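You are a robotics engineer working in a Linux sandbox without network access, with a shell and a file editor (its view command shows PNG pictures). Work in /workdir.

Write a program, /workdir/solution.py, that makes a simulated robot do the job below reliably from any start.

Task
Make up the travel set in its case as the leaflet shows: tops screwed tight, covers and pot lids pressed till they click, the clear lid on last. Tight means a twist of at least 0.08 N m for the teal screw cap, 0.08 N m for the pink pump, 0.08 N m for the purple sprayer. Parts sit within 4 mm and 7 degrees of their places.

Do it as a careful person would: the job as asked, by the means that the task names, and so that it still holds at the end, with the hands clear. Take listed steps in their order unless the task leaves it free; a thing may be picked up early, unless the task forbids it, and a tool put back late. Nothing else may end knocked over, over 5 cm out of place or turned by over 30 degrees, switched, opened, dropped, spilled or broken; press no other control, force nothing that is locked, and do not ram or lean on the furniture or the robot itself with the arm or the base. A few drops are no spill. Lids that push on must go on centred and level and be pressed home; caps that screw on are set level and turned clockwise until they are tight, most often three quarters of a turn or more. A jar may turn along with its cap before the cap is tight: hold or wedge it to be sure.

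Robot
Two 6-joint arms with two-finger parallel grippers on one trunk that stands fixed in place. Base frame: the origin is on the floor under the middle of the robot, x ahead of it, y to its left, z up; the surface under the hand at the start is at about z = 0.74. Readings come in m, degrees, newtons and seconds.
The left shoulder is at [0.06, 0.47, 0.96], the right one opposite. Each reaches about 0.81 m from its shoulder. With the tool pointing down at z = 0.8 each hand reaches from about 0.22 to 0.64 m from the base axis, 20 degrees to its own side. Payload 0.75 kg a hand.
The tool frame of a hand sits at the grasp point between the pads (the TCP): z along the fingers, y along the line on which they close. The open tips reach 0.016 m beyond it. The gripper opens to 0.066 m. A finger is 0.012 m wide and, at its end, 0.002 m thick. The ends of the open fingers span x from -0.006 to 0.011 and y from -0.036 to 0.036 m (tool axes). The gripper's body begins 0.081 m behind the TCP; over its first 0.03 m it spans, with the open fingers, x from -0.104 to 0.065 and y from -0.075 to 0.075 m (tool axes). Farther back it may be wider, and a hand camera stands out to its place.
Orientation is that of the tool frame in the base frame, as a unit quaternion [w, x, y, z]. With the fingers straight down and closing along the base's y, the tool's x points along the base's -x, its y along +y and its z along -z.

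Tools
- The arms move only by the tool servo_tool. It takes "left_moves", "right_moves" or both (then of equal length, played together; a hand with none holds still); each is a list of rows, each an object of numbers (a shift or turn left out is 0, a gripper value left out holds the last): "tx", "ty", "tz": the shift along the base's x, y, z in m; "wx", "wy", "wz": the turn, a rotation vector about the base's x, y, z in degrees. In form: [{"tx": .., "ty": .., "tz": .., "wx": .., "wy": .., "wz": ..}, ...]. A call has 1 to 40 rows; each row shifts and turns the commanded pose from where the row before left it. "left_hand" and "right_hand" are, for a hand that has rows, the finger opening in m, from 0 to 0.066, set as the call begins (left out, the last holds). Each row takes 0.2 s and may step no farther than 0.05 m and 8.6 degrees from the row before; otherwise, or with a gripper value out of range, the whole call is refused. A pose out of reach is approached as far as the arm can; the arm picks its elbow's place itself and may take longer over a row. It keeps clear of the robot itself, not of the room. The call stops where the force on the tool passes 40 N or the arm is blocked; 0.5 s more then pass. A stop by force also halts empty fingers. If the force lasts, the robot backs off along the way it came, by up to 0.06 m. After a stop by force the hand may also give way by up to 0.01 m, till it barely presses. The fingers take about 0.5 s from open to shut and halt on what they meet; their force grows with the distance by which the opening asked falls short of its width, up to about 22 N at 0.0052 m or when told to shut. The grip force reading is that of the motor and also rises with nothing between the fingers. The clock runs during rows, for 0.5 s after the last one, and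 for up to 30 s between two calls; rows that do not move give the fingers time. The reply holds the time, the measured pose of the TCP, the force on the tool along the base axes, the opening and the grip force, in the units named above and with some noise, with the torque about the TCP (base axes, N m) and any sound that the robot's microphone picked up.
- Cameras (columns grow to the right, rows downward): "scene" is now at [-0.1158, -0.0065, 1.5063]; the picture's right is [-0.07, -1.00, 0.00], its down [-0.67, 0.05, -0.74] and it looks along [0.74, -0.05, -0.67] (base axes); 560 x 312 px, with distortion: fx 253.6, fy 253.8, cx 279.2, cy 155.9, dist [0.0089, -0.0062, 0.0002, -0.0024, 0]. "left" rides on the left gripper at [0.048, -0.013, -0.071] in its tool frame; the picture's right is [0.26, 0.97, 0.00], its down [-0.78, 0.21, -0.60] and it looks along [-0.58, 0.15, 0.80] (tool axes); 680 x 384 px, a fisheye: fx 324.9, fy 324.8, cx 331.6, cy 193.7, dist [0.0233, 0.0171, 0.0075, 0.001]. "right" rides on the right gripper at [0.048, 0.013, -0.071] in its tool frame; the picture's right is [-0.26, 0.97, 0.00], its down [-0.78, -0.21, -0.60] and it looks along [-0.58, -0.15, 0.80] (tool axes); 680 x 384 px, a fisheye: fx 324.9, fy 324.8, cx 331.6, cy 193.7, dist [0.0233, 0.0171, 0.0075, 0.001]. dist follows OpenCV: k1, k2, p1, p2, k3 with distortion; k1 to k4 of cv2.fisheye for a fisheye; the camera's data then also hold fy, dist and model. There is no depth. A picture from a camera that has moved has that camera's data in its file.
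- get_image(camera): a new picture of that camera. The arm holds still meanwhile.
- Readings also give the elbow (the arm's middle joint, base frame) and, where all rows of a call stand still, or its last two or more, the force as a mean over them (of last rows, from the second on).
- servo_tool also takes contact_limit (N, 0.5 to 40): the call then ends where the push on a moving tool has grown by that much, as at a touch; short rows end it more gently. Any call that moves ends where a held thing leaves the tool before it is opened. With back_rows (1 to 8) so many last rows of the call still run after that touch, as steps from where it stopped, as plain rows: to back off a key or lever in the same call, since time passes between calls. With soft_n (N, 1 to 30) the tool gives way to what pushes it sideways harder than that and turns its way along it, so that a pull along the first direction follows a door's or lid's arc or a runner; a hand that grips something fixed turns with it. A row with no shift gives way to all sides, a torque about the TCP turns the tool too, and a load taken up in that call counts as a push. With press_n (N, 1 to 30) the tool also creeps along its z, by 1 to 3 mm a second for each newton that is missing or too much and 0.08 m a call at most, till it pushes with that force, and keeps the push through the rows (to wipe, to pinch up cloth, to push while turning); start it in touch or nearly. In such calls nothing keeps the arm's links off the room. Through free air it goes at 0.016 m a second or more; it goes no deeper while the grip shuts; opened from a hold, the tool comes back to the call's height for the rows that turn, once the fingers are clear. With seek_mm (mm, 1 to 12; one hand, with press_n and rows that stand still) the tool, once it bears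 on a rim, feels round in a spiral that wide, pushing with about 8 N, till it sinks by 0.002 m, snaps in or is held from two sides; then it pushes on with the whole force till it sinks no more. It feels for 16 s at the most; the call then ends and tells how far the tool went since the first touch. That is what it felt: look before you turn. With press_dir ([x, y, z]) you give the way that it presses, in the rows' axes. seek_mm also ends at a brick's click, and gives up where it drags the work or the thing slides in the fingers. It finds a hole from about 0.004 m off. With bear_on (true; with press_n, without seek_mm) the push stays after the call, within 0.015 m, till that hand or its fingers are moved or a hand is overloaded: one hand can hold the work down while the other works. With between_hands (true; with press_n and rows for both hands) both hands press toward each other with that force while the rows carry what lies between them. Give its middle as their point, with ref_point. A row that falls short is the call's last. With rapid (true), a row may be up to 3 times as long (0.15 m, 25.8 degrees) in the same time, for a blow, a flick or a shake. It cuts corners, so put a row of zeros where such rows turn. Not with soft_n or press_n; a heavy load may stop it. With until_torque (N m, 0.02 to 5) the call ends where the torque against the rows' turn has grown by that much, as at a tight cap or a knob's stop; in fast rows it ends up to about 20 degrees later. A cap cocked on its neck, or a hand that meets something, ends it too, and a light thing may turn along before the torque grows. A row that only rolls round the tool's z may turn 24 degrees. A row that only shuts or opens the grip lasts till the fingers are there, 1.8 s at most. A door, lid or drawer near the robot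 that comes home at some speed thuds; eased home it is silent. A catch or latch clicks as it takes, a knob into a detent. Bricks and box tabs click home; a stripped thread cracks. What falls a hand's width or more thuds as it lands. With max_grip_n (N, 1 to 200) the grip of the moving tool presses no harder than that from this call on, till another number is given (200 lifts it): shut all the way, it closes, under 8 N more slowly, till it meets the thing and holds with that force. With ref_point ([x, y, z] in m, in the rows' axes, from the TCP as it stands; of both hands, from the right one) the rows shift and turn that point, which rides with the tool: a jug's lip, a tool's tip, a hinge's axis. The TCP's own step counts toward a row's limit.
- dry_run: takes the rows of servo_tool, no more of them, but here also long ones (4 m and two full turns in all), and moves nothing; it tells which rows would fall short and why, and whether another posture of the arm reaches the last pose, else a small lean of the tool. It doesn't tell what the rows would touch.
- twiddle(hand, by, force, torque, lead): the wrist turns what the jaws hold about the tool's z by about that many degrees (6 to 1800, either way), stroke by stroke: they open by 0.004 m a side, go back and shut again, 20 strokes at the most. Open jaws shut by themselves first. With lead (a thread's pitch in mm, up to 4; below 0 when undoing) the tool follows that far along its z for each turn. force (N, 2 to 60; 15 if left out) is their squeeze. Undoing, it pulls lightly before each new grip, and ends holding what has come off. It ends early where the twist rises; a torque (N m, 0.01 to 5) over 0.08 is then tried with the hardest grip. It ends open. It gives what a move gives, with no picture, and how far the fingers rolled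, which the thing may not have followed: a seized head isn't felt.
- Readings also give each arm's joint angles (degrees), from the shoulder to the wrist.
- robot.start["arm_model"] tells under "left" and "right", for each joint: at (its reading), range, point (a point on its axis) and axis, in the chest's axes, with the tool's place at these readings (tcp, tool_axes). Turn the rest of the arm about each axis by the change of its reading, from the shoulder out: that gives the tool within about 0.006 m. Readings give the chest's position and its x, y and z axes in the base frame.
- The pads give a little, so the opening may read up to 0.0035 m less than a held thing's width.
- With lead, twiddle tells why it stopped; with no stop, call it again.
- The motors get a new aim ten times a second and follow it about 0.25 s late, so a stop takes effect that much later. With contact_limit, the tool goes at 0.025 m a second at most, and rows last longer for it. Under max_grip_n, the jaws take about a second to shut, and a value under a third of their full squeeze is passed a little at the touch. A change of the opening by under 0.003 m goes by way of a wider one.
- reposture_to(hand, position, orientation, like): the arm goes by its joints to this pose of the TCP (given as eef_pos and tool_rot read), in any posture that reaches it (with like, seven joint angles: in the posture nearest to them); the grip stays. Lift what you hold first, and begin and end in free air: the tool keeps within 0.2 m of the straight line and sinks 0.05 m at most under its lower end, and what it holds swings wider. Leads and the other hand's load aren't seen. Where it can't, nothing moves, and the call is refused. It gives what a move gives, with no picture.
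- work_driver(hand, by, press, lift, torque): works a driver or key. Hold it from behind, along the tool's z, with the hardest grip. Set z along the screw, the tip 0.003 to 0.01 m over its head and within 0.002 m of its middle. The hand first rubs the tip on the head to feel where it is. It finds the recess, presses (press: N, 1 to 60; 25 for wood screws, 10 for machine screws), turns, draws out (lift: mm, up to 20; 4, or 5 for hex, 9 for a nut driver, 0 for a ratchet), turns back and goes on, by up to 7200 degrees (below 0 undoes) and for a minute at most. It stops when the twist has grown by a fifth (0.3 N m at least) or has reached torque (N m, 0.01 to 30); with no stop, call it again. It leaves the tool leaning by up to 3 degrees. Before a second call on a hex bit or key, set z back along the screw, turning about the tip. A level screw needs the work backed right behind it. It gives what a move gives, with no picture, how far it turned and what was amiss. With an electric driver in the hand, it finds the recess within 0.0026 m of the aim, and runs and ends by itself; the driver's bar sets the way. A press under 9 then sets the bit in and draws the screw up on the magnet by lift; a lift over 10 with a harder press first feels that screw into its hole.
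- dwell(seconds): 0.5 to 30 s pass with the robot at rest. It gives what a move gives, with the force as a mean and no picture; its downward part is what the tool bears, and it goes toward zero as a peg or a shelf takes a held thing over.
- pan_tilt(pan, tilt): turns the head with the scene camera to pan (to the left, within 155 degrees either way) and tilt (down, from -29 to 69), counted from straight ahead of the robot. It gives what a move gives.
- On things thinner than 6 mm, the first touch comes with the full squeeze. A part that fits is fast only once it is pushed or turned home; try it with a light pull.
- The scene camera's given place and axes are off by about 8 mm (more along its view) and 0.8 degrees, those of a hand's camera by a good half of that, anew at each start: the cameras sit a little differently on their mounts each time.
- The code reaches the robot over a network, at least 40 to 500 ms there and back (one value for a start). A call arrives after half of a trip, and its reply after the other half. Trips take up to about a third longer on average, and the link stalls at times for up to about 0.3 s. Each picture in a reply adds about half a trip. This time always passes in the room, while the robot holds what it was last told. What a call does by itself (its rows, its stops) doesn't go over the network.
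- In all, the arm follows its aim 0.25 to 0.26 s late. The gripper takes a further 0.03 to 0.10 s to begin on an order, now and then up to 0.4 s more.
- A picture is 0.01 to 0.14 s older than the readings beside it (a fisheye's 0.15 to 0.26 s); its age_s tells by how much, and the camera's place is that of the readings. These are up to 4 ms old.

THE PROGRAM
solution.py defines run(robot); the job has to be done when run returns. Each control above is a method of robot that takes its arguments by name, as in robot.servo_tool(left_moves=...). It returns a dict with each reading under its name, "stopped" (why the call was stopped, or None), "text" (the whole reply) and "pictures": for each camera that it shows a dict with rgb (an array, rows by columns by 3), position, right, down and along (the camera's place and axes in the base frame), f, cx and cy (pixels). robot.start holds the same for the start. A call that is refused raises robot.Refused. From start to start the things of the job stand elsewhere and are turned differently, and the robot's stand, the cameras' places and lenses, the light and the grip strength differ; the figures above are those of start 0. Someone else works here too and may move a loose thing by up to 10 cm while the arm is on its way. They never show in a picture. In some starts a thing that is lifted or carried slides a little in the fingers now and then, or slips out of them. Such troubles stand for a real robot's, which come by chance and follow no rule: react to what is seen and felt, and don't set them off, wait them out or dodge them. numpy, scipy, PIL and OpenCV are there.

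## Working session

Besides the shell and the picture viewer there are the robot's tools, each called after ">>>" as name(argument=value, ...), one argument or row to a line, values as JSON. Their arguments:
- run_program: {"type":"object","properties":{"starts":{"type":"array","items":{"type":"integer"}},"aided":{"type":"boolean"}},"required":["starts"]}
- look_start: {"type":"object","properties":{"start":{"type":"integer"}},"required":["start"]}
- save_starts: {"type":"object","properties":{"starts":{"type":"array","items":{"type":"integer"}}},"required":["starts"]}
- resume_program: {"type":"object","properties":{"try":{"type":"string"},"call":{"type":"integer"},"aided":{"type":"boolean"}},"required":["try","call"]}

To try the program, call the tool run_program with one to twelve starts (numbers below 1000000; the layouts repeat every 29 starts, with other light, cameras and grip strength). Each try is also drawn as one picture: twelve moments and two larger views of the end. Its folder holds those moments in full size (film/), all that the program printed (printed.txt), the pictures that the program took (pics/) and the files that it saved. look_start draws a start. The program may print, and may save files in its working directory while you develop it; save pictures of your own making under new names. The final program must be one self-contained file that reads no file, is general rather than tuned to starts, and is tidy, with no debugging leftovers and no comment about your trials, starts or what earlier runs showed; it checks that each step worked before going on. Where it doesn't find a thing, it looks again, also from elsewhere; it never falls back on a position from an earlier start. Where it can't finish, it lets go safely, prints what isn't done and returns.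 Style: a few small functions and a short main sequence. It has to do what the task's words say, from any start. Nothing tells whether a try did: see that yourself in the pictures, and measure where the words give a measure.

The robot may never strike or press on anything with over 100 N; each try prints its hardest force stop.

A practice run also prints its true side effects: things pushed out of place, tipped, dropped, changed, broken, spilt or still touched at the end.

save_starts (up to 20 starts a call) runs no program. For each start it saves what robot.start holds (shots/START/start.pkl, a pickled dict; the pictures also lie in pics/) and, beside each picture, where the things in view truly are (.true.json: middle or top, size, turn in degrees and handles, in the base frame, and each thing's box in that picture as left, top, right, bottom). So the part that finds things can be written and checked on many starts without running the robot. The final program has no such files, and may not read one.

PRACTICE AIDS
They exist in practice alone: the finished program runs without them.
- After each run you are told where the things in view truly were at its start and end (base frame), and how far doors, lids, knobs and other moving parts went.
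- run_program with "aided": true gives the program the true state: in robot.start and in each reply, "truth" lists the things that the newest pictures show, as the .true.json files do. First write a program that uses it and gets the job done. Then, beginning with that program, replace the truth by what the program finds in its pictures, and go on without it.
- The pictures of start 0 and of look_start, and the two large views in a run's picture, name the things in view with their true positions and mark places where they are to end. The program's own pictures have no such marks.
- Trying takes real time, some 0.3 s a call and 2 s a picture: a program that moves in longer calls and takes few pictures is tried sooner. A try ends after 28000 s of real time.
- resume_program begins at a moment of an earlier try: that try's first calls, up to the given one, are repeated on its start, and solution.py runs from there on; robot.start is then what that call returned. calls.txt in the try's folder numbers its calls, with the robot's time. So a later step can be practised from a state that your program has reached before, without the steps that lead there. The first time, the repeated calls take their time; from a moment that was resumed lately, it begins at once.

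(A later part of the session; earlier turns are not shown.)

```bash
cd /workdir; cat src/60_scene.py
```

```text
# ---------------------------------------------------------------- what is where

class Scene:
    """What is known of the things on the table."""

    def __init__(self, case, sheet):
        self.case, self.sheet, self.parts = case, sheet, leaflet()
        self.board = case @ pose((-40, 0, FELT - DECK))

    @property
    def missing(self):
        return [part for part in self.parts if part.place is None]

    def lacks(self, colour):
        return [part for part in self.missing if part.colour == colour]

    def move_case(self, case):
        self.case = pose(np.r_[case[:2, 3], DECK], (0, 0, heading(case[:, 0])))
        for part in self.parts:
            part.place = self.case @ part.seat if part.seated else part.place

    def without(self, part):
        scene = copy(self)
        scene.parts = [other for other in self.parts if other is not part]
        return scene

    def at_turn_of(self, part):
        """The scene as it will be when the steps before the part's are done."""
        scene, step = copy(self), self.parts.index(part)
        scene.parts = [replace(other, place=self.case @ other.seat) for other in self.parts[:step]] + self.parts[step:]
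        return scene

    def furniture(self):
        return [(self.board, solid) for solid in FIXTURES] + [(self.sheet, SHEET_BODY), (np.eye(4), TRUNK)]

    def bodies(self, but=()):
        """Pose and solid of everything that stands on the table."""
        things = [(part.place, solid) for part in self.parts if part.place is not None and part not in but for solid in part.kind.bodies]
        return things + [(self.case, solid) for solid in CASE_BODIES if solid not in but] + self.furniture()

    def floor(self, points, margin=0):
        """The height of the table or the board under the points."""
        on_board = np.all(np.abs(local(self.board, points)[..., :2]) < np.add(BOARD_HALVES, margin), axis=-1)
        return np.where(on_board, FELT, TABLE)

    def headroom(self, points, margin=0):
        return (points[..., 2] - self.floor(points, margin)).min(axis=-1)

    def gaps(self, points, but=(), far=20):
        """How near the points come to each of the things about them."""
        low, high, gaps = points.min(axis=0), points.max(axis=0), [far]
        for place, solid in self.bodies(but):
            middle = carry(place, solid.middle)
            if norm(middle - np.clip(middle, low, high)) < solid.radius + far:
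                gaps.append(solid.gap(local(place, points), far))
        return np.array(gaps)

    def clear(self, points, but, margin):
        """Whether the points keep off everything, and stay above whatever has not been found."""
        unseen = max([part.kind.bodies[-1].high[2] for part in self.missing], default=0)
        return points[:, 2].min() > FELT + unseen + margin and self.gaps(points, but, margin).min() >= margin

    def in_sight(self, view, points, but):
        return view.shows(view.project(points)) & (view.first_met(points, self.bodies(but)) > 1)

    def standing_out(self, view, part, points, white):
        """Which points of a part's outline show, and against something of another colour."""
        kin = [(other.place, solid) for other in self.parts if other is not part and other.colour == part.colour
               and other.place is not None for solid in other.kind.solids if not solid.shade]
        alike = np.where(white, view.first_met(points, [(self.case, CASE_BODIES[0]), (self.sheet, SHEET_BODY)]), view.first_met(points, kin))
        nearest = view.first_met(points, self.bodies([part]))
        return (nearest > 1) & ((alike > nearest) | np.isinf(alike))

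    def fit_case(self, view, guess, spread, reaches):
        edges = CASE_EDGES[self.in_sight(view, carry(self.case, CASE_EDGES[:, 0]), CASE_BODIES + self.parts[-1:])]
        return fit_edges(lambda place, reach: [view.match(place, edges, view.whiteness, reach, 4)], guess, spread, reaches)

    def fit_sheet(self, views):
        views = sorted(views, key=lambda view: -view.shows(view.project(carry(self.sheet, SHEET_EDGES[:, 0]))).sum())[:6]
        self.sheet = fit_edges(lambda place, reach: [view.match(place, SHEET_EDGES, view.whiteness, reach, 8) for view in views],
                               self.sheet, (20, 20, 0.01, 0.01, 0.01, 3), (20, 12, 6, 3)).place

    def fit(self, part, views, guess, spread, reaches, pivot=None):
        """Fits a part's pose to the pictures. The spread holds for the pivot's frame, else for its middle."""
        pivot = pose(carry(guess, part.kind.middle)) if pivot is None else pivot

        def find(place, reach):
            matches = []
            for view in views:
                solids, edges = zip(*view.contours(place, part.kind.solids))
                counts = [len(own) for own in edges]
                white = np.repeat([solid.shade > 0 for solid in solids], counts)
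                seen = self.standing_out(view, part, carry(place, np.concatenate(edges)[:, 0]), white)
                zoom = max(1, np.sqrt(300 / norm(view.eye - pivot[:3, 3])))
                for solid, own, shown in zip(solids, edges, np.split(seen, np.cumsum(counts))):
                    image = solid.shade * view.whiteness if solid.shade else view.purity(part.colour)
                    matches.append(view.match(place, own[shown], image, reach, 2, zoom))
            return matches

        fit = fit_edges(find, guess, spread, reaches, pivot, bleed=0.4)
        if not part.kind.period:
            fit.place = fit.place @ spin(-twist(inv(guess) @ fit.place)[5])
        fit.share /= 0.8 if part.kind is CLEAR_LID else 1  # not all of its edges show
        return fit

    def fit_resting(self, part, views, guess, reaches):
        """Fits a part that rests somewhere. If it is nearly flat on an even floor, it is quite so."""
        fit, kind = self.fit(part, views, guess, (8, 8, 5 if len(views) > 2 else 0.3, 8, 8, 15), reaches), part.kind
        corners, up = carry(fit.place, kind.corners), fit.place[2, :3]
        even = self.floor(corners, 3).max() == self.floor(corners, -3).min()
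        flat = up * (np.abs(up) > (0.18 if even else 2 / kind.bodies[0].radius))
        place = fit.place @ pose(kind.middle, np.degrees(np.cross(flat, up))) @ pose(-kind.middle)
        hover = self.headroom(carry(place, kind.corners), -3)
        if hover > 4:
            return fit
        return self.fit(part, views, rise(-hover) @ place, (3, 3, 0.01, 0.01, 0.01, 3), reaches[-2:])


def spot_sheet(view, case):
    """The pose behind the case at which the leaflet's outline stands out most."""
    shifts, trials = np.mgrid[110:260:4, -160:220:4, 0:1].reshape(3, -1).T[:, None], []
    for yaw in range(-16, 17, 2):
        place = case @ pose((0, 0, TABLE - DECK), (0, 0, yaw))
        inside, outside = (sample(view.whiteness, view.project(carry(place, SHEET_EDGES[:, 0] + step * SHEET_EDGES[:, 2]) + shifts))
                           for step in (-8, 8))
        scores = (inside - outside).mean(axis=1)
        trials.append((scores.max(), pose(shifts[scores.argmax(), 0]) @ place))
    return max(trials, key=first)[1]


# ---------------------------------------------------------------- telling the parts

def blobs(scene, views, colour):
    """The patches of a colour that no known thing accounts for, the largest first."""
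    known = [carry(part.place, solid.points) for part in scene.parts if part.colour == colour and part.place is not None
             for solid in part.kind.solids if solid.shade < 1]
    if colour in CASE_MARKS:
        known.append(carry(scene.case @ pose(CASE_MARKS[colour] + (0,)), ring(0, 8, 18, 0)))
    found = []
    for view in views:
        mask = view.patches(colour) & ~view.hidden
        for points in known:
            mask &= ~view.cover(points, 3)
        mask = cv2.morphologyEx(mask.astype(np.uint8), cv2.MORPH_OPEN, np.ones((3, 3)))
        for blob in cv2.findContours(mask, cv2.RETR_EXTERNAL, cv2.CHAIN_APPROX_SIMPLE)[0]:
            if cv2.contourArea(blob) > (150 if view.fisheye else 15):
                feet = view.on_level(blob, TABLE)
                printed = any(solid.met(local(place, view.eye), local(place, feet), 3).max() < 1 for place, solid in scene.furniture())
                if (colour == "navy" or not printed) and scene.floor(spot_of(view, blob[:, 0], colour), 220) == FELT:
                    found.append((view, blob[:, 0]))
    return sorted(found, key=lambda pair: -cv2.contourArea(pair[1]))


def spot_of(view, blob, colour):
    """About where the thing that a blob shows is."""
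    return view.on_level(blob.mean(axis=0), FELT + (CLEAR_LID.middle[2] if colour == "navy" else 20))[0]


def leads(scene, views, colour):
    """Spots worth a closer look for the missing parts of a colour, the likeliest first."""
    found = blobs(scene, views, colour) if scene.lacks(colour) else []
    spots = np.array([spot_of(view, blob, colour) for view, blob in found])
    weights = np.array([1 + 3 * any(guesses(scene, part.kind, *pair) for part in scene.lacks(colour)) for pair in found])
    while weights.any():
        near = norm(spots - spots[:, None], axis=2) < 50
        best = np.argmax(near @ weights + weights)
        weights[near[best]] = 0
        yield spots[best]


def guesses(scene, kind, view, blob):
    """The resting poses whose silhouettes are most like the blob."""
    corner, size = np.reshape(cv2.boundingRect(blob), (2, 2)) + [[-20], [40]]
    wanted = cv2.fillPoly(np.zeros(size[::-1], np.uint8), [blob - corner], 1)
    middle, trials = np.argwhere(wanted).mean(axis=0)[::-1] + corner, []
    for angle in kind.tilts:
        rest = kind.resting((0, 0, 0), angle, 0)
        height = carry(rest, kind.middle)[2]
        on_case = CASE_BODIES[0].gap(local(scene.case, view.on_level(middle, DECK + height)) - (0, 0, height + 1)) < 0
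        level = DECK if on_case else scene.floor(view.on_level(middle, FELT + height)[0])
        spot = view.on_level(middle, level + height)[0] - (0, 0, height)
        for yaw in range(0, 360 if angle % 180 else {BOTTLE: 90, CLEAR_LID: 180}.get(kind, 1), 15 if angle else 6):
            place, drawn = pose(spot, (0, 0, yaw)) @ rest, np.zeros_like(wanted)
            for solid in kind.solids[:1 if kind.shell else 2]:
                pixels = np.round(view.project(carry(place, solid.points)) - corner)
                cv2.fillConvexPoly(drawn, cv2.convexHull(pixels.astype(np.int32)), 1)
            trials.append((np.sum(drawn & wanted) / np.sum(drawn | wanted), place))
    chosen, least = [], max(0.66, max(trials, key=first)[0] - 0.14)
    for likeness, place in sorted(trials, key=first, reverse=True):
        if likeness > least and all(place[:3, 2] @ other[:3, 2] < 0.5 for _, other in chosen):
            chosen.append((likeness, place))
    return chosen[:5]


def witnesses(scene, part, views, place):
    """The nearest few pictures that would show the part at that place."""
    middle = carry(place, [part.kind.middle])
    nearest = sorted((view for view in views if view.fisheye), key=lambda view: norm(view.eye - middle))
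    return list(itertools.islice((view for view in nearest if scene.in_sight(view, middle, [part])[0]), 4))


def explain(scene, parts, views, view, blob):
    """Fits of the parts to a blob, the likeliest tried first, till one is convincing."""
    trials = [(likeness, guess, part) for part in parts for likeness, guess in guesses(scene, part.kind, view, blob)]
    for _, guess, part in sorted(trials, key=first, reverse=True):
        nearest = witnesses(scene, part, views, guess)
        if len(nearest) > 1:
            fit = scene.fit_resting(part, nearest, guess, (12, 8, 5, 3, 3))
            yield fit, part
            if fit.share > 0.93:
                return


def recognise(scene, colour, views):
    """Looks for the missing parts of a colour in the pictures and notes the poses of those that show."""
    parts, finds = scene.lacks(colour), []
    for view, blob in blobs(scene, views, colour) if parts else ():
        sure = {part: view.project(carry(fit.place, part.kind.middle)) for fit, part in finds if fit.share > 0.85}
        if all(cv2.pointPolygonTest(blob, pixel, True) < -3 for pixel in sure.values()) and len(finds) < 40:
            finds += explain(scene, [part for part in parts if part not in sure], views, view, blob)
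    for fit, part in sorted(finds, key=lambda find: -find[0].share):
        if part.place is None and fit.share > 0.65 and scene.gaps(carry(fit.place, [part.kind.middle]), CASE_BODIES).min() > 5:
            place, lead = likeliest_way_round(scene, part, views, fit.place)
            part.place = scene.fit_resting(part, witnesses(scene, part, views, place), place, (5, 3, 2)).place
            part.doubtful = lead < 0.4 or fit.share < 0.8
    return finds


def label_clue(scene, part, view, place):
    """Above zero if the bottle's label shows on the side where this pose has it, below if that is plain."""
    face = place @ pose((17.4, 0, 45))
    points, eye = carry(face, np.mgrid[0:1, -8:9:4, -8:9:4].reshape(3, -1).T), local(face, view.eye)
    if unit(eye)[0] < 0.3 or norm(eye) > 450 or not scene.in_sight(view, points, [part]).all():
        return 0
    return 0.5 - np.mean(view.saturation(part.colour, points) > 1.8 * HUES[part.colour][3])


def mouth_clue(scene, part, view, place):
    """Above zero if a round part's upper end looks as it should at this pose: open for a pot, else closed."""
    radius, _, length = part.kind.solids[-1].high
    top = place @ rise(length)
    inside, rim = (np.concatenate([ring(0, *[share * radius] * 3) for share in shares]) for shares in ((0.3, 0.6), (0.87,)))
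    eye = local(top, view.eye)
    if unit(eye)[2] < 0.3 or norm(eye) > 450 or scene.in_sight(view, carry(top, inside), [part]).mean() < 0.9:
        return 0
    middle, edge, bottom = (sample(view.brightness, view.project(points)[None]) + 1
                            for points in (carry(top, inside), carry(top, rim), carry(place, inside)))
    if part.kind is not COVER:
        closed = np.percentile(middle, 20) / np.median(edge) / 0.72
    elif abs(place[2, 2]) > 0.7:  # a cover is see-through: its closed end catches the light, and its mouth is paler
        closed = np.median(middle) / np.median(bottom)
    else:
        near, far = (np.median(view.saturation(part.colour, carry(end, inside))) + 0.01 for end in (top, place))
        closed = near / far / 1.13
    return np.clip(np.log(closed), -0.35, 0.35) * (-1 if part.kind is POT else 1) * unit(eye)[2] * 400 / max(norm(eye), 200)


def likeliest_way_round(scene, part, views, place):
    """Of the poses with the same outline, the one that the pictures speak for, and its lead over the next."""
    if part.kind in (PUMP, CLEAR_LID):
        return place, 1
    if part.kind is BOTTLE:
        clue, places = label_clue, [place @ spin(90 * side) for side in range(4)]
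    else:
        clue, places = mouth_clue, [place, place @ part.kind.turned_over]
    clues = [0.1 * place[2, 2] + sum(clue(scene, part, view, place) for view in views) for place in places]
    return places[np.argmax(clues)], np.diff(np.sort(clues))[-1]
```

```bash
cd /workdir; cat src/70_plan.py src/80_look.py
```

```text
# ---------------------------------------------------------------- planning

HANDLING = 5  # the cost of picking a part up once more
AWKWARD = 24  # above this cost it is worth looking for another way
HAND_CORNERS = HAND_BODY[ConvexHull(HAND_BODY).vertices]
STAR = np.r_[np.eye(3), -np.eye(3)]


def arm_points(arm, tool, opening):
    """Points on the hand, the lower forearm and the elbow."""
    q, wrist = arm.joints_for(tool), carry(tool, (0, 0, -HAND_LENGTH))
    elbow = carry(arm.base @ spin(arm.sense * q[0]) @ pitch(q[1]), ELBOW)
    forearm = np.linspace(wrist, elbow, 10)[1:5, None] + 36 * STAR
    return np.r_[carry(tool, hand_points(opening)), forearm.reshape(-1, 3), elbow + STAR * (100, 100, 0)]


def crowding(gaps):
    return np.where(gaps < 1.5, np.inf, (np.maximum(12 - gaps, 0) / 4) ** 2)


def lean_of(tools):
    return tilt(-tools[..., :3, 2])


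class Site:
    """A place at which a part is taken up or set down, with the cost of each arm's each hold there.

    The costs leave out the things round about until they are checked."""

    def __init__(self, scene, arms, part, place, lift=12, cost=0):
        self.scene, self.arms, self.part, self.checked = scene, arms, part, set()
        self.grips, holds = part.kind.holds
        self.tools = (place if part.kind.period else place @ spin(heading(place[2]))) @ holds
        self.costs = np.full((len(arms),) + holds.shape[:2], np.inf)
        usable = np.nonzero(lean_of(self.tools) < 76)
        tools = self.tools[usable]
        corners = np.array([np.r_[HAND_CORNERS, finger_corners(grip.opening)] for grip in self.grips])[usable[0]]
        headroom = scene.headroom(corners @ tools[:, :3, :3].transpose(0, 2, 1) + tools[:, None, :3, 3], 2)
        cost = cost + np.array([grip.cost for grip in self.grips])[usable[0]] + (lean_of(tools) / 30) ** 2 + crowding(3 * headroom + 2)
        for failure in part.failures:
            cost += 6 * (norm(tools[:, :, 3] - failure[:, 3], axis=1) < 120) * (norm((tools - failure)[:, :, :3], axis=(1, 2)) < 0.9)
        for costs, arm in zip(self.costs, arms):
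            costs[usable] = cost + np.max([arm.strain(poses) for poses in (tools, rise(lift) @ tools, tools @ rise(-40))], axis=0)

    def best(self, way):
        """The index of the cheapest hold among those of one arm that come to the same."""
        arm, way = np.unravel_index(way, self.costs.shape[:2])
        return arm, way, self.costs[arm, way].argmin()

    def check(self, index):
        arm, tool, opening = self.arms[index[0]], self.tools[index[1:]], self.grips[index[1]].opening
        extra = 0
        for back, opening in ((0, opening), (20, opening), (40, OPEN), (90, OPEN)):
            if extra < np.inf:
                extra = max(extra, crowding(self.scene.gaps(arm_points(arm, tool @ rise(-back), opening), [self.part], 12)).sum())
        self.costs[index] += extra
        self.checked.add(index)


@dataclass
class Transfer:
    part: Part
    arm: Arm
    grip: Grip
    hold: np.ndarray  # the tool's pose on the part
    goal: np.ndarray  # the part's pose afterwards
    final: bool
    cost: float


def stages(scene, arms, part, shunned):
    """Roomy sites on the board at which the part can be set down for a new grip."""
    kind, radius = part.kind, part.kind.bodies[0].radius
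    spots = carry(scene.board, np.mgrid[-140:141:20, -360:361:20, 0:1].reshape(3, -1).T)
    spots = spots[scene.floor(spots, -radius) == FELT]
    room = np.array([scene.gaps(np.array([spot + (0, 0, 10)]), [part], radius + 70).min() for spot in spots])
    for point in shunned:
        room -= np.maximum(radius + 110 - norm(spots - point, axis=1), 0)
    rolls = (0, 90, 180, 270) if kind is BOTTLE else (0,)
    rests = [(0, yaw, 0) for yaw in range(0, kind.period or 1, 30)]
    rests += [(angle, yaw, roll) for angle in kind.tilts[1:2] for yaw in range(0, 360, 45) for roll in rolls]
    for handy in ((380, 0, FELT), (370, 220, FELT), (370, -220, FELT)):
        spot = spots[np.argmax(room - 0.25 * norm(spots - handy, axis=1))]
        for angle, yaw, roll in rests:
            place = kind.resting(spot, angle, yaw) @ spin(roll)
            if scene.gaps(carry(place, kind.skin), [part]).min() > 8:
                yield Site(scene, arms, part, place, cost=angle / 90)


def plan_transfer(scene, arms, part, shunned=()):
    """The first move on the cheapest route to the part's seat, or None. If spots are shunned, it is a move away from them."""
    source = Site(scene, arms, part, part.place)
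    while source.costs.min() < np.inf and source.best(source.costs.min(axis=2).argmin()) not in source.checked:
        source.check(source.best(source.costs.min(axis=2).argmin()))
    if source.costs.min() == np.inf:
        return None
    sites = [source, Site(scene, arms, part, scene.case @ part.seat, part.kind.lead + 6), *stages(scene, arms, part, shunned)]
    costs = np.array([site.costs.min(axis=2).ravel() for site in sites])
    links = np.array([(costs + row).min(axis=1) for row in costs]) + HANDLING
    while True:
        links[:2, :2] += np.inf if shunned else 0
        totals, following = dijkstra(links, indices=1, return_predecessors=True)
        if totals[0] == np.inf:
            return None
        holds, here = [], 0
        while here != 1:
            way = np.argmin(costs[here] + costs[following[here]])
            holds += [(at, sites[at].best(way)) for at in (here, following[here])]
            here = following[here]
        unchecked = [(at, index) for at, index in holds if index not in sites[at].checked]
        if not unchecked:
            (_, taken), (at, left) = holds[:2]
            hold = inv(part.place) @ source.tools[taken[1:]]
            return Transfer(part, arms[taken[0]], source.grips[taken[1]], hold, sites[at].tools[left[1:]] @ inv(hold), at == 1, totals[0])
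        for at, index in unchecked:
            sites[at].check(index)
            costs[at] = sites[at].costs.min(axis=2).ravel()
            links[at] = links[:, at] = (costs + costs[at]).min(axis=1) + HANDLING


def cost_of(transfer):
    return transfer.cost if transfer else np.inf


def plan_step(scene, arms, part, shunned=()):
    """The part's next move, or that of a neighbour which had better be out of the way first."""
    best = plan_transfer(scene, arms, part, shunned)
    least = cost_of(best)
    for other in scene.parts:
        if least > AWKWARD and other is not part and other.place is not None and not other.seated:
            if norm(other.middle - part.middle) < other.kind.bodies[0].radius + 130:
                cost = cost_of(plan_transfer(scene.without(other), arms, part, shunned))
                aside = plan_transfer(scene, arms, other, [part.middle]) if cost + 2 * HANDLING < least else None
                if cost + cost_of(aside) - HANDLING < least:
                    best, least = aside, cost + aside.cost - HANDLING
    return best


def plan_rescue(scene, arms, part):
    """A move for a part that would be hard to get at once the earlier ones stand in the case, or None."""
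    later = scene.at_turn_of(part)
    cost = cost_of(plan_transfer(later, arms, part)) if norm(part.middle - scene.case[:3, 3]) < 220 else 0
    later.parts = later.parts[later.parts.index(part):]
    if cost > AWKWARD and cost_of(plan_transfer(later, arms, part)) + 2 * HANDLING <= cost:
        return plan_step(scene, arms, part, [part.middle])
    return None


def plan_stroke(scene, arms, part):
    """The arm, and its tool's poses on the seated top, for the longest clockwise stroke."""
    strokes = []
    for arm, lean in itertools.product(arms, range(0, 51, 10)):
        holds = np.array([hold_at(14, bearing, lean) for bearing in range(450, -90, -6)])
        joints, strains = arm.joints_for(part.place @ holds), arm.strain(part.place @ holds)
        run = []
        for k, tool in enumerate(part.place @ holds):
            free = strains[k] < 4 and scene.gaps(arm_points(arm, tool, 42), [part]).min() > 5
            run = run[-27:] + [k] if free and np.abs(joints[k] - joints[k - 1]).max() < 20 else []
            strokes.append((len(run) - lean / 10 - strains[run].sum() / 4, arm, holds[run]))
    _, arm, holds = max(strokes, key=first)
    if len(holds) < 4:
        raise Trouble(f"no room to turn the {part.name}")
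    return arm, holds


def plan_path(scene, arm, tool, load=None, held=None):
    """Joint angles that lead up, over everything and down to the pose."""
    ends = arm.tool_at(arm.goal), tool

    def clear(q):
        here = arm.tool_at(q)
        points = arm_points(arm, here, OPEN)
        return scene.clear(np.r_[points, carry(here @ held, load.kind.skin)] if load else points, [load], 15)

    for height in range(800, 1101, 20):
        tops = [arm.raised(end, max(0, height - end[2, 3])) for end in ends]
        start, end = np.clip([arm.joints_for(top) for top in tops], JOINT_LOW - 2, JOINT_HIGH + 2)
        if all(map(clear, np.linspace(start, end, 2 + int(np.abs((end - start) / (2, 3, 3, 6, 6, 10)).max())))):
            break
    up, down = arm.line(ends[0], tops[0], 45)[:-1], arm.line(tops[1], tool, 45)
    return (up + [start] if height > ends[0][2, 3] else []) + [end] + (down if height > tool[2, 3] else [])


def plan_view(scene, arms, working, target, offset):
    """The arm and its pose that put a camera nearest to the offset from the target, looking at it."""
    options = []
    for arm, drawn in itertools.product(arms, range(0, 400, 25)):
        eye = target + offset + drawn * (unit((arm.shoulder - target - offset) * (1, 1, 0)) + (0, 0, 0.3))
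        aimed = hand_pose(eye, heading(target - eye), tilt(eye - target))
        tools = np.array([aimed @ spin(roll) @ pitch(27) @ pose(-arm.mount[:3, 3]) for roll in range(0, 360, 20)])
        costs = drawn / 25 + arm.strain(tools) / 2 + np.abs(arm.joints_for(tools) - arm.goal).max(axis=1) / 100 + 3 * (arm is not working)
        options += [(cost, arm, tool) for cost, tool in zip(costs, tools) if cost < np.inf]
    for _, arm, tool in sorted(options, key=first):
        if scene.clear(arm_points(arm, tool, OPEN), (), 25):
            return arm, tool
    raise Trouble("no place to look from")


# ---------------------------------------------------------------- moving about and looking

class Scout:
    """Moves the arms about the table, one at a time, and finds the things on it."""

    def __init__(self, robot):
        self.robot, self.arms = robot, [Arm(robot, side) for side in ("left", "right")]
        self.arm = self.arms[0]  # the one at work
        self.scene, self.load, self.held = None, None, None  # the part in its hand, and that part's pose from the tool

    def travel(self, arm, tool, **options):
        if arm is not self.arm:
            self.withdraw()
        self.arm = arm
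        arm.move(*plan_path(self.scene, arm, tool, self.load, self.held), pace=36 if self.load else 48, **options)
        arm.reckon_aim()

    def withdraw(self):
        self.travel(self.arm, self.arm.rest)

    def look_at(self, target, offset):
        """Takes a camera to about that offset from the target."""
        self.travel(*plan_view(self.scene, self.arms, self.arm, target, offset), opening=OPEN, rest=2)

    def look_round(self, target, yaw=0):
        views = []
        for side in range(4):
            self.look_at(target, carry(spin(yaw + 90 * side), (120, 0, 200)))
            views.append(self.arm.look())
        return views

    def overview(self):
        picture = self.robot.get_image(camera="scene")["pictures"]["scene"]
        return View(picture, camera_pose(picture))

    def find_case(self):
        """Sets up the scene from the head's camera. Returns the picture."""
        for arm in self.arms:
            arm.move(arm.joints_for(arm.rest))
        for pan, down in ((0, 52), (12, 48), (-12, 48), (0, 42)):
            self.robot.pan_tilt(pan=pan, tilt=down)
            view = self.overview()
            likeness, case = spot_case(view)
            if likeness > 0.5:
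                self.scene, view.balance = Scene(case, spot_sheet(view, case)), colour_balance([view], case)
                return view
        raise Trouble("the case is not to be seen")

    def sweep(self, arm, shift=0):
        """Takes a camera over that arm's half of the table, and yields at each stop."""
        for row, x in enumerate((190, 30, -130)):
            for y in (100, 270, 440)[::(-1) ** row]:
                self.look_at(carry(self.scene.board, (x - shift, -arm.sense * (y + shift), 0)), (0, arm.sense * shift, 310))
                yield

    def get_bearings(self):
        """Finds the case, calibrates both arms by it and takes stock of the table."""
        overview, calibrations = self.find_case(), {}
        for arm in self.arms:
            self.travel(arm, arm.rest)
            calibrations[arm] = calibrate(arm, self.scene)
        for arm in reversed(self.arms):
            for _ in self.sweep(arm):
                calibrations[self.arm].sight_case()
        views = [view for calibration in calibrations.values() for view in calibration.views]
        self.scene.fit_sheet(views)
        self.take_stock(views + [overview])

    def take_stock(self, views):
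        """Tells the missing parts in the pictures, with a closer look at whatever is unclear."""
        scene = self.scene
        for colour in HUES:
            recognise(scene, colour, views)
        for colour in HUES:
            for spot in itertools.islice(leads(scene, views, colour), 3):
                if scene.lacks(colour):
                    views += self.look_round(spot)
                    recognise(scene, colour, views)
        for part in scene.parts:
            if part.place is not None and part.doubtful:
                views += self.look_round(part.middle, heading(part.place[:, 0 if abs(part.place[2, 2]) > 0.7 else 2]))
                part.lose()
                recognise(scene, part.colour, views)
                part.doubtful = False

    def search(self, part):
        """Looks for a part where it was last, then all over the table."""
        views = []
        if part.place is None and part.last_seen is not None:
            views += self.look_round(part.last_seen)
            self.take_stock(views)
        for shift, arm in itertools.product((0, 70), sorted(self.arms, key=lambda arm: arm is not self.arm)):
            if part.place is None:
                views += [self.arm.look() for _ in self.sweep(arm, shift)]
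                self.take_stock(views)
        if part.place is None:
            raise Trouble(f"the {part.name} is not to be found")
```

```bash
cd /workdir; cat src/85_work.py src/90_main.py; cat dev/mk dev/lg dev/ed.py
```

```text
# ---------------------------------------------------------------- handling the parts

class Packer(Scout):
    """Carries the parts to their seats and fastens them."""

    def refit(self, part, views):
        """Updates a resting part's pose, or gives it up if it is not there any more."""
        fit = surest(lambda reaches: self.scene.fit_resting(part, views, part.place, reaches))
        if fit.share < 0.62 or fit.count < 20:
            part.lose()
            raise Trouble(f"the {part.name} is not where it was")
        part.place = fit.place

    def pick(self, transfer):
        part, arm, hold, views = transfer.part, transfer.arm, transfer.hold, []
        self.travel(arm, part.place @ hold @ rise(-90), opening=OPEN, rest=2)
        views.append(arm.look())
        self.refit(part, views)
        arm.glide(part.place @ hold @ rise(-40), step=25, rest=2)
        views.append(arm.look())
        self.refit(part, views)
        arm.glide(part.place @ hold @ rise(-20), opening=transfer.grip.opening)
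        arm.reckon_aim()
        arm.glide(part.place @ hold, step=7)
        arm.settle(part.place @ hold, PINCH, 1.2)
        miss = twist(pose(-PINCH) @ inv(arm.tool) @ part.place @ hold @ pose(PINCH)) * (1, 0, 1, 0, 1, 0)  # the pads undo the rest
        self.held = pose(PINCH + miss[:3], miss[3:]) @ pose(-PINCH) @ inv(hold)
        arm.grip(0)
        if abs(arm.opening + 1.5 - transfer.grip.width) > 3:
            raise Trouble(f"the fingers have missed the {part.name}")
        self.load = part
        in_case = CASE_BODIES[0].gap(local(self.scene.case, part.middle[None]) * (1, 1, 0)) < 1
        arm.glide(arm.raised(arm.tool_at(arm.goal), 25 + in_case * part.kind.lead))

    def check_hold(self):
        """Measures how the load sits in the fingers, if the picture tells. Returns the picture."""
        arm, part, view = self.arm, self.load, self.arm.look()
        spread = (1, 0.3, 1, 0.3, 2 if part.kind in (BOTTLE, PUMP, CLEAR_LID) else 0.5, 0.3)
        fit = surest(lambda reaches: self.scene.fit(part, [view], arm.tool @ self.held, spread, reaches, arm.tool @ pose(PINCH)))
        if fit.share > 0.55 and fit.count > 20:
            self.held = inv(arm.tool) @ fit.place
        part.place = arm.tool @ self.held
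        return view

    def release(self, opening):
        arm = self.arm
        arm.move(arm.joints)
        arm.grip(opening)
        if self.load:
            self.load.place, self.load = arm.tool @ self.held, None
        arm.glide(arm.tool_at(arm.goal) @ rise(-30))
        arm.glide(arm.tool_at(arm.goal) @ rise(-30), step=15, opening=OPEN, rest=2)

    def set_down(self, place, opening):
        arm = self.arm
        self.travel(arm, rise(25) @ place @ inv(self.held), rest=2)
        with suppress(Trouble):
            self.check_hold()
        arm.glide(rise(4) @ place @ inv(self.held))
        arm.glide(rise(-1) @ place @ inv(self.held), pace=3)
        self.release(opening)

    def sight_seat(self, part, view):
        """The part's seat as this picture has it."""
        scene, base = self.scene, part.base
        fit = scene.fit_case(view, scene.case, (3, 3, 1, 0.3, 0.3, 2), (10, 6, 3, 2))
        case = fit.place if fit.share > 0.6 and fit.count > 40 else scene.case
        if base:
            fit = scene.fit(base, [view], case @ base.seat, (1, 1, 0.3, 0.3, 0.3, 0.5), (6, 3, 3))
            if fit.share > 0.6 and fit.count > 25:
                case = fit.place @ inv(base.seat)
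        return case @ part.seat

    def wiggle(self, point, size):
        """Rubs a point of the tool to and fro in all directions, under a light push."""
        arm = self.arm
        here = arm.joints_for(arm.lowered(0))
        arm.trail = np.array([0, 1.0, 0, 0, 0, 0])
        arm.move(*[here + arm.wrist_step(point, way * size * spin(75 * k)[:3, 0]) for k in range(6) for way in (1, 1, -1, -1)], here, push=2)

    def sink(self, tool, point, end, enough):
        """Lowers the tool to a height over a pose, wiggling where it sticks before it is deep enough."""
        arm, sizes = self.arm, [2, 3.5]
        height = arm.tool[2, 3] - tool[2, 3]
        while height > end + 1.2:
            arm.glide(arm.lowered(min(7, height - end + 1)), pace=4)
            before, height = height, arm.tool[2, 3] - tool[2, 3]
            if height > before - 2:
                if height < enough or not sizes:
                    break
                self.wiggle(point, sizes.pop(0))
                height = arm.tool[2, 3] - tool[2, 3]
        return height < enough

    def insert(self, part, turn):
        """Lowers the load into or onto its seat, turned so on it. Tells whether it went."""
        arm, kind = self.arm, part.kind
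        seat, above = self.scene.case @ part.seat, max(kind.lead + 4, kind.entry + 9)
        self.travel(arm, rise(above + 4) @ seat @ turn @ inv(self.held) @ rise(-25), rest=2)
        tool = self.sight_seat(part, self.check_hold()) @ turn @ inv(self.held)
        arm.glide(rise(above) @ tool, rest=2)
        arm.reckon_aim()
        if kind.lead > kind.entry:
            tip = carry(self.held, (0, 0, kind.corners[:, 2].min()))
            arm.settle(rise(above) @ tool, tip, 1)
            if not self.sink(tool, tip, kind.entry + 8, kind.entry + 12):
                return False
            arm.drive(rest=1)
        tool = self.sight_seat(part, self.check_hold()) @ turn @ inv(self.held)
        arm.glide(rise(kind.entry + 3) @ tool)
        arm.settle(rise(kind.entry + 3) @ tool, self.held[:3, 3])
        return self.sink(tool, self.held[:3, 3], kind.slack, (kind.entry + kind.slack) / 2)

    def press(self):
        """Pushes down, harder and harder, till there is a click."""
        arm = self.arm
        for push in (10, 18, 24, 30):
            if not arm.clicked:
                arm.move(arm.joints_for(arm.lowered(0)), push=push)
        return arm.clicked

    def seat(self, transfer):
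        part, arm, turn = self.load, self.arm, inv(self.scene.case @ self.load.seat) @ transfer.goal
        arm.clicked = False
        for shift in ((0, 0, 0), (0, 0, 0), (1.5, 0, 0), (-1.5, 0, 0)):
            if self.insert(part, pose(shift) @ turn) and (part.kind not in (COVER, POT_LID) or self.press()):
                break
            arm.glide(rise(part.kind.lead + 8) @ transfer.goal @ inv(self.held))
        else:
            raise Trouble(f"the {part.name} does not go into its place")
        self.release(transfer.grip.opening)
        part.place, part.seated, part.fast = self.scene.case @ part.seat, True, part.kind not in (CAP, PUMP)

    def screw(self, part):
        """Turns a top clockwise, stroke by stroke, till it twice in a row resists with more than the twist asked for."""
        arm, holds = plan_stroke(self.scene, self.arms, part)
        centre, turned, resisted = part.place, 0, False
        self.travel(arm, centre @ holds[0] @ rise(-45), opening=OPEN, rest=2)
        while not part.fast:
            centre = self.sight_seat(part, arm.look())
            path = arm.joints_for(centre @ holds)
            arm.glide(centre @ holds[0], opening=42)
            arm.settle(centre @ holds[0], PINCH, 1)
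            arm.grip(0, force=16 if turned < 900 else 200)
            if abs(arm.opening - 24.5) > 3 or turned > 1800:
                raise Trouble(f"the {part.name} does not screw on")
            start = arm.tool
            arm.move(*path[1:], push=3, until_torque=0.1)
            stroke = -difference(arm.tool, start)[5]
            part.fast, resisted, turned = resisted and bool(arm.stopped) and stroke < 25, bool(arm.stopped), turned + stroke
            if not part.fast:
                arm.move(arm.joints)
                arm.grip(42)
                arm.move(*path[np.abs(path - arm.joints).max(axis=1).argmin()::-1], rest=2)
                arm.reckon_aim()
        self.release(42)

    def find_case_again(self):
        """Notes where the case is now; it is loose."""
        scene = self.scene
        for offset in ((-60, 0, 270), (-30, 0, 340), (-200, 0, 340)):
            self.look_at(scene.case[:3, 3], offset)
            view = self.arm.look()
            for guess in (scene.case, rough_fit(view, scene.case, CASE_EDGES[::3], view.whiteness, 30), spot_case(view)[1]):
                fit = scene.fit_case(view, guess, (10, 10, 10, 3, 3, 5), (6, 4, 3, 2))
                if fit.share > 0.6 and fit.count > 100:
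                    return scene.move_case(fit.place)
        raise Trouble("the case is not to be seen")

    def recover(self, part, source, opening):
        """Frees the hand after a mishap, and puts back what it still holds."""
        arm = self.arm
        arm.drive(rest=2)
        if self.load and abs(arm.opening - opening + 13.5) < 8:
            with suppress(Trouble):
                self.set_down(source, opening)
        if self.load:
            part.place, self.load = arm.tool @ self.held, None
        arm.grip(arm.opening + 12)
        arm.glide(arm.raised(arm.tool, 50))

    def carry_out(self, transfer):
        part, source = transfer.part, transfer.part.place
        try:
            self.pick(transfer)
            if transfer.final:
                self.seat(transfer)
            else:
                self.set_down(transfer.goal, transfer.grip.opening)
        except Trouble:
            if part.place is not None:
                part.failures += (self.arm.tool,)
                self.recover(part, source, transfer.grip.opening)
                part.lose()
                self.find_case_again()
            raise

    def advance(self, part):
        """Does the next thing that the part needs."""
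        for lost in self.scene.missing:
            self.search(lost)
        if part.seated:
            self.screw(part)
            self.find_case_again()
        else:
            transfer = plan_step(self.scene, self.arms, part)
            if not transfer:
                raise Trouble(f"there is no way to take hold of the {part.name}")
            self.carry_out(transfer)

    def make_room(self):
        """Fetches the parts from behind the case while it is still empty."""
        for part in self.scene.parts[1:]:
            with suppress(Trouble):
                for _ in range(2):
                    transfer = part.place is not None and plan_rescue(self.scene, self.arms, part)
                    if not transfer:
                        break
                    self.carry_out(transfer)

    def fit_in(self, part):
        for step in itertools.takewhile(lambda _: not part.fast, itertools.count()):
            if step > 6:
                raise Trouble(f"the {part.name} could not be fitted")
            try:
                self.advance(part)
            except Trouble as trouble:
                print(f"{part.name}: {trouble}")


def run(robot):
    packer = Packer(robot)
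    packer.get_bearings()
    packer.make_room()
    for part in packer.scene.parts:
        packer.fit_in(part)
    packer.withdraw()
#!/bin/bash
# mk [verbose] [resume tuple] [stop lambda]
cd /workdir; (cat src/*.py; echo; echo "VERBOSE=${1:-1};RESUME=${2:-None};STOP=${3:-None}"; cat dev/xd.py dev/xe.py) > solution.py; python -c "import runpy,os;os.chdir('/tmp');runpy.run_path('/workdir/solution.py')"
#!/bin/bash
# lg [width] [dir glob] [grep]
d=$(ls -d /workdir/runs/${2:-*} | tail -1); grep -E "${3:-.}" $d/log.txt | sed -E 's/ +/ /g; s/\[ /[/g; s/ \]/]/g; s/-0\. /0 /g; s/\. / /g; s/\.\]/]/g' | cut -c1-${1:-200} | head -c ${CAP:-9000}
def sub(f,a,b,n=1):
    import glob;f=glob.glob(f'/workdir/src/{f}*')[0] if isinstance(f,int) else f
    s=open(f).read();assert s.count(a)>=1,(f,a);open(f,'w').write(s.replace(a,b) if n==0 else s.replace(a,b,n))
def between(f,a,b,new):
    import glob;f=glob.glob(f'/workdir/src/{f}*')[0] if isinstance(f,int) else f
    s=open(f).read();i=s.index(a);j=s.index(b,i+1) if b else len(s);open(f,'w').write(s[:i]+new+s[j:])
```

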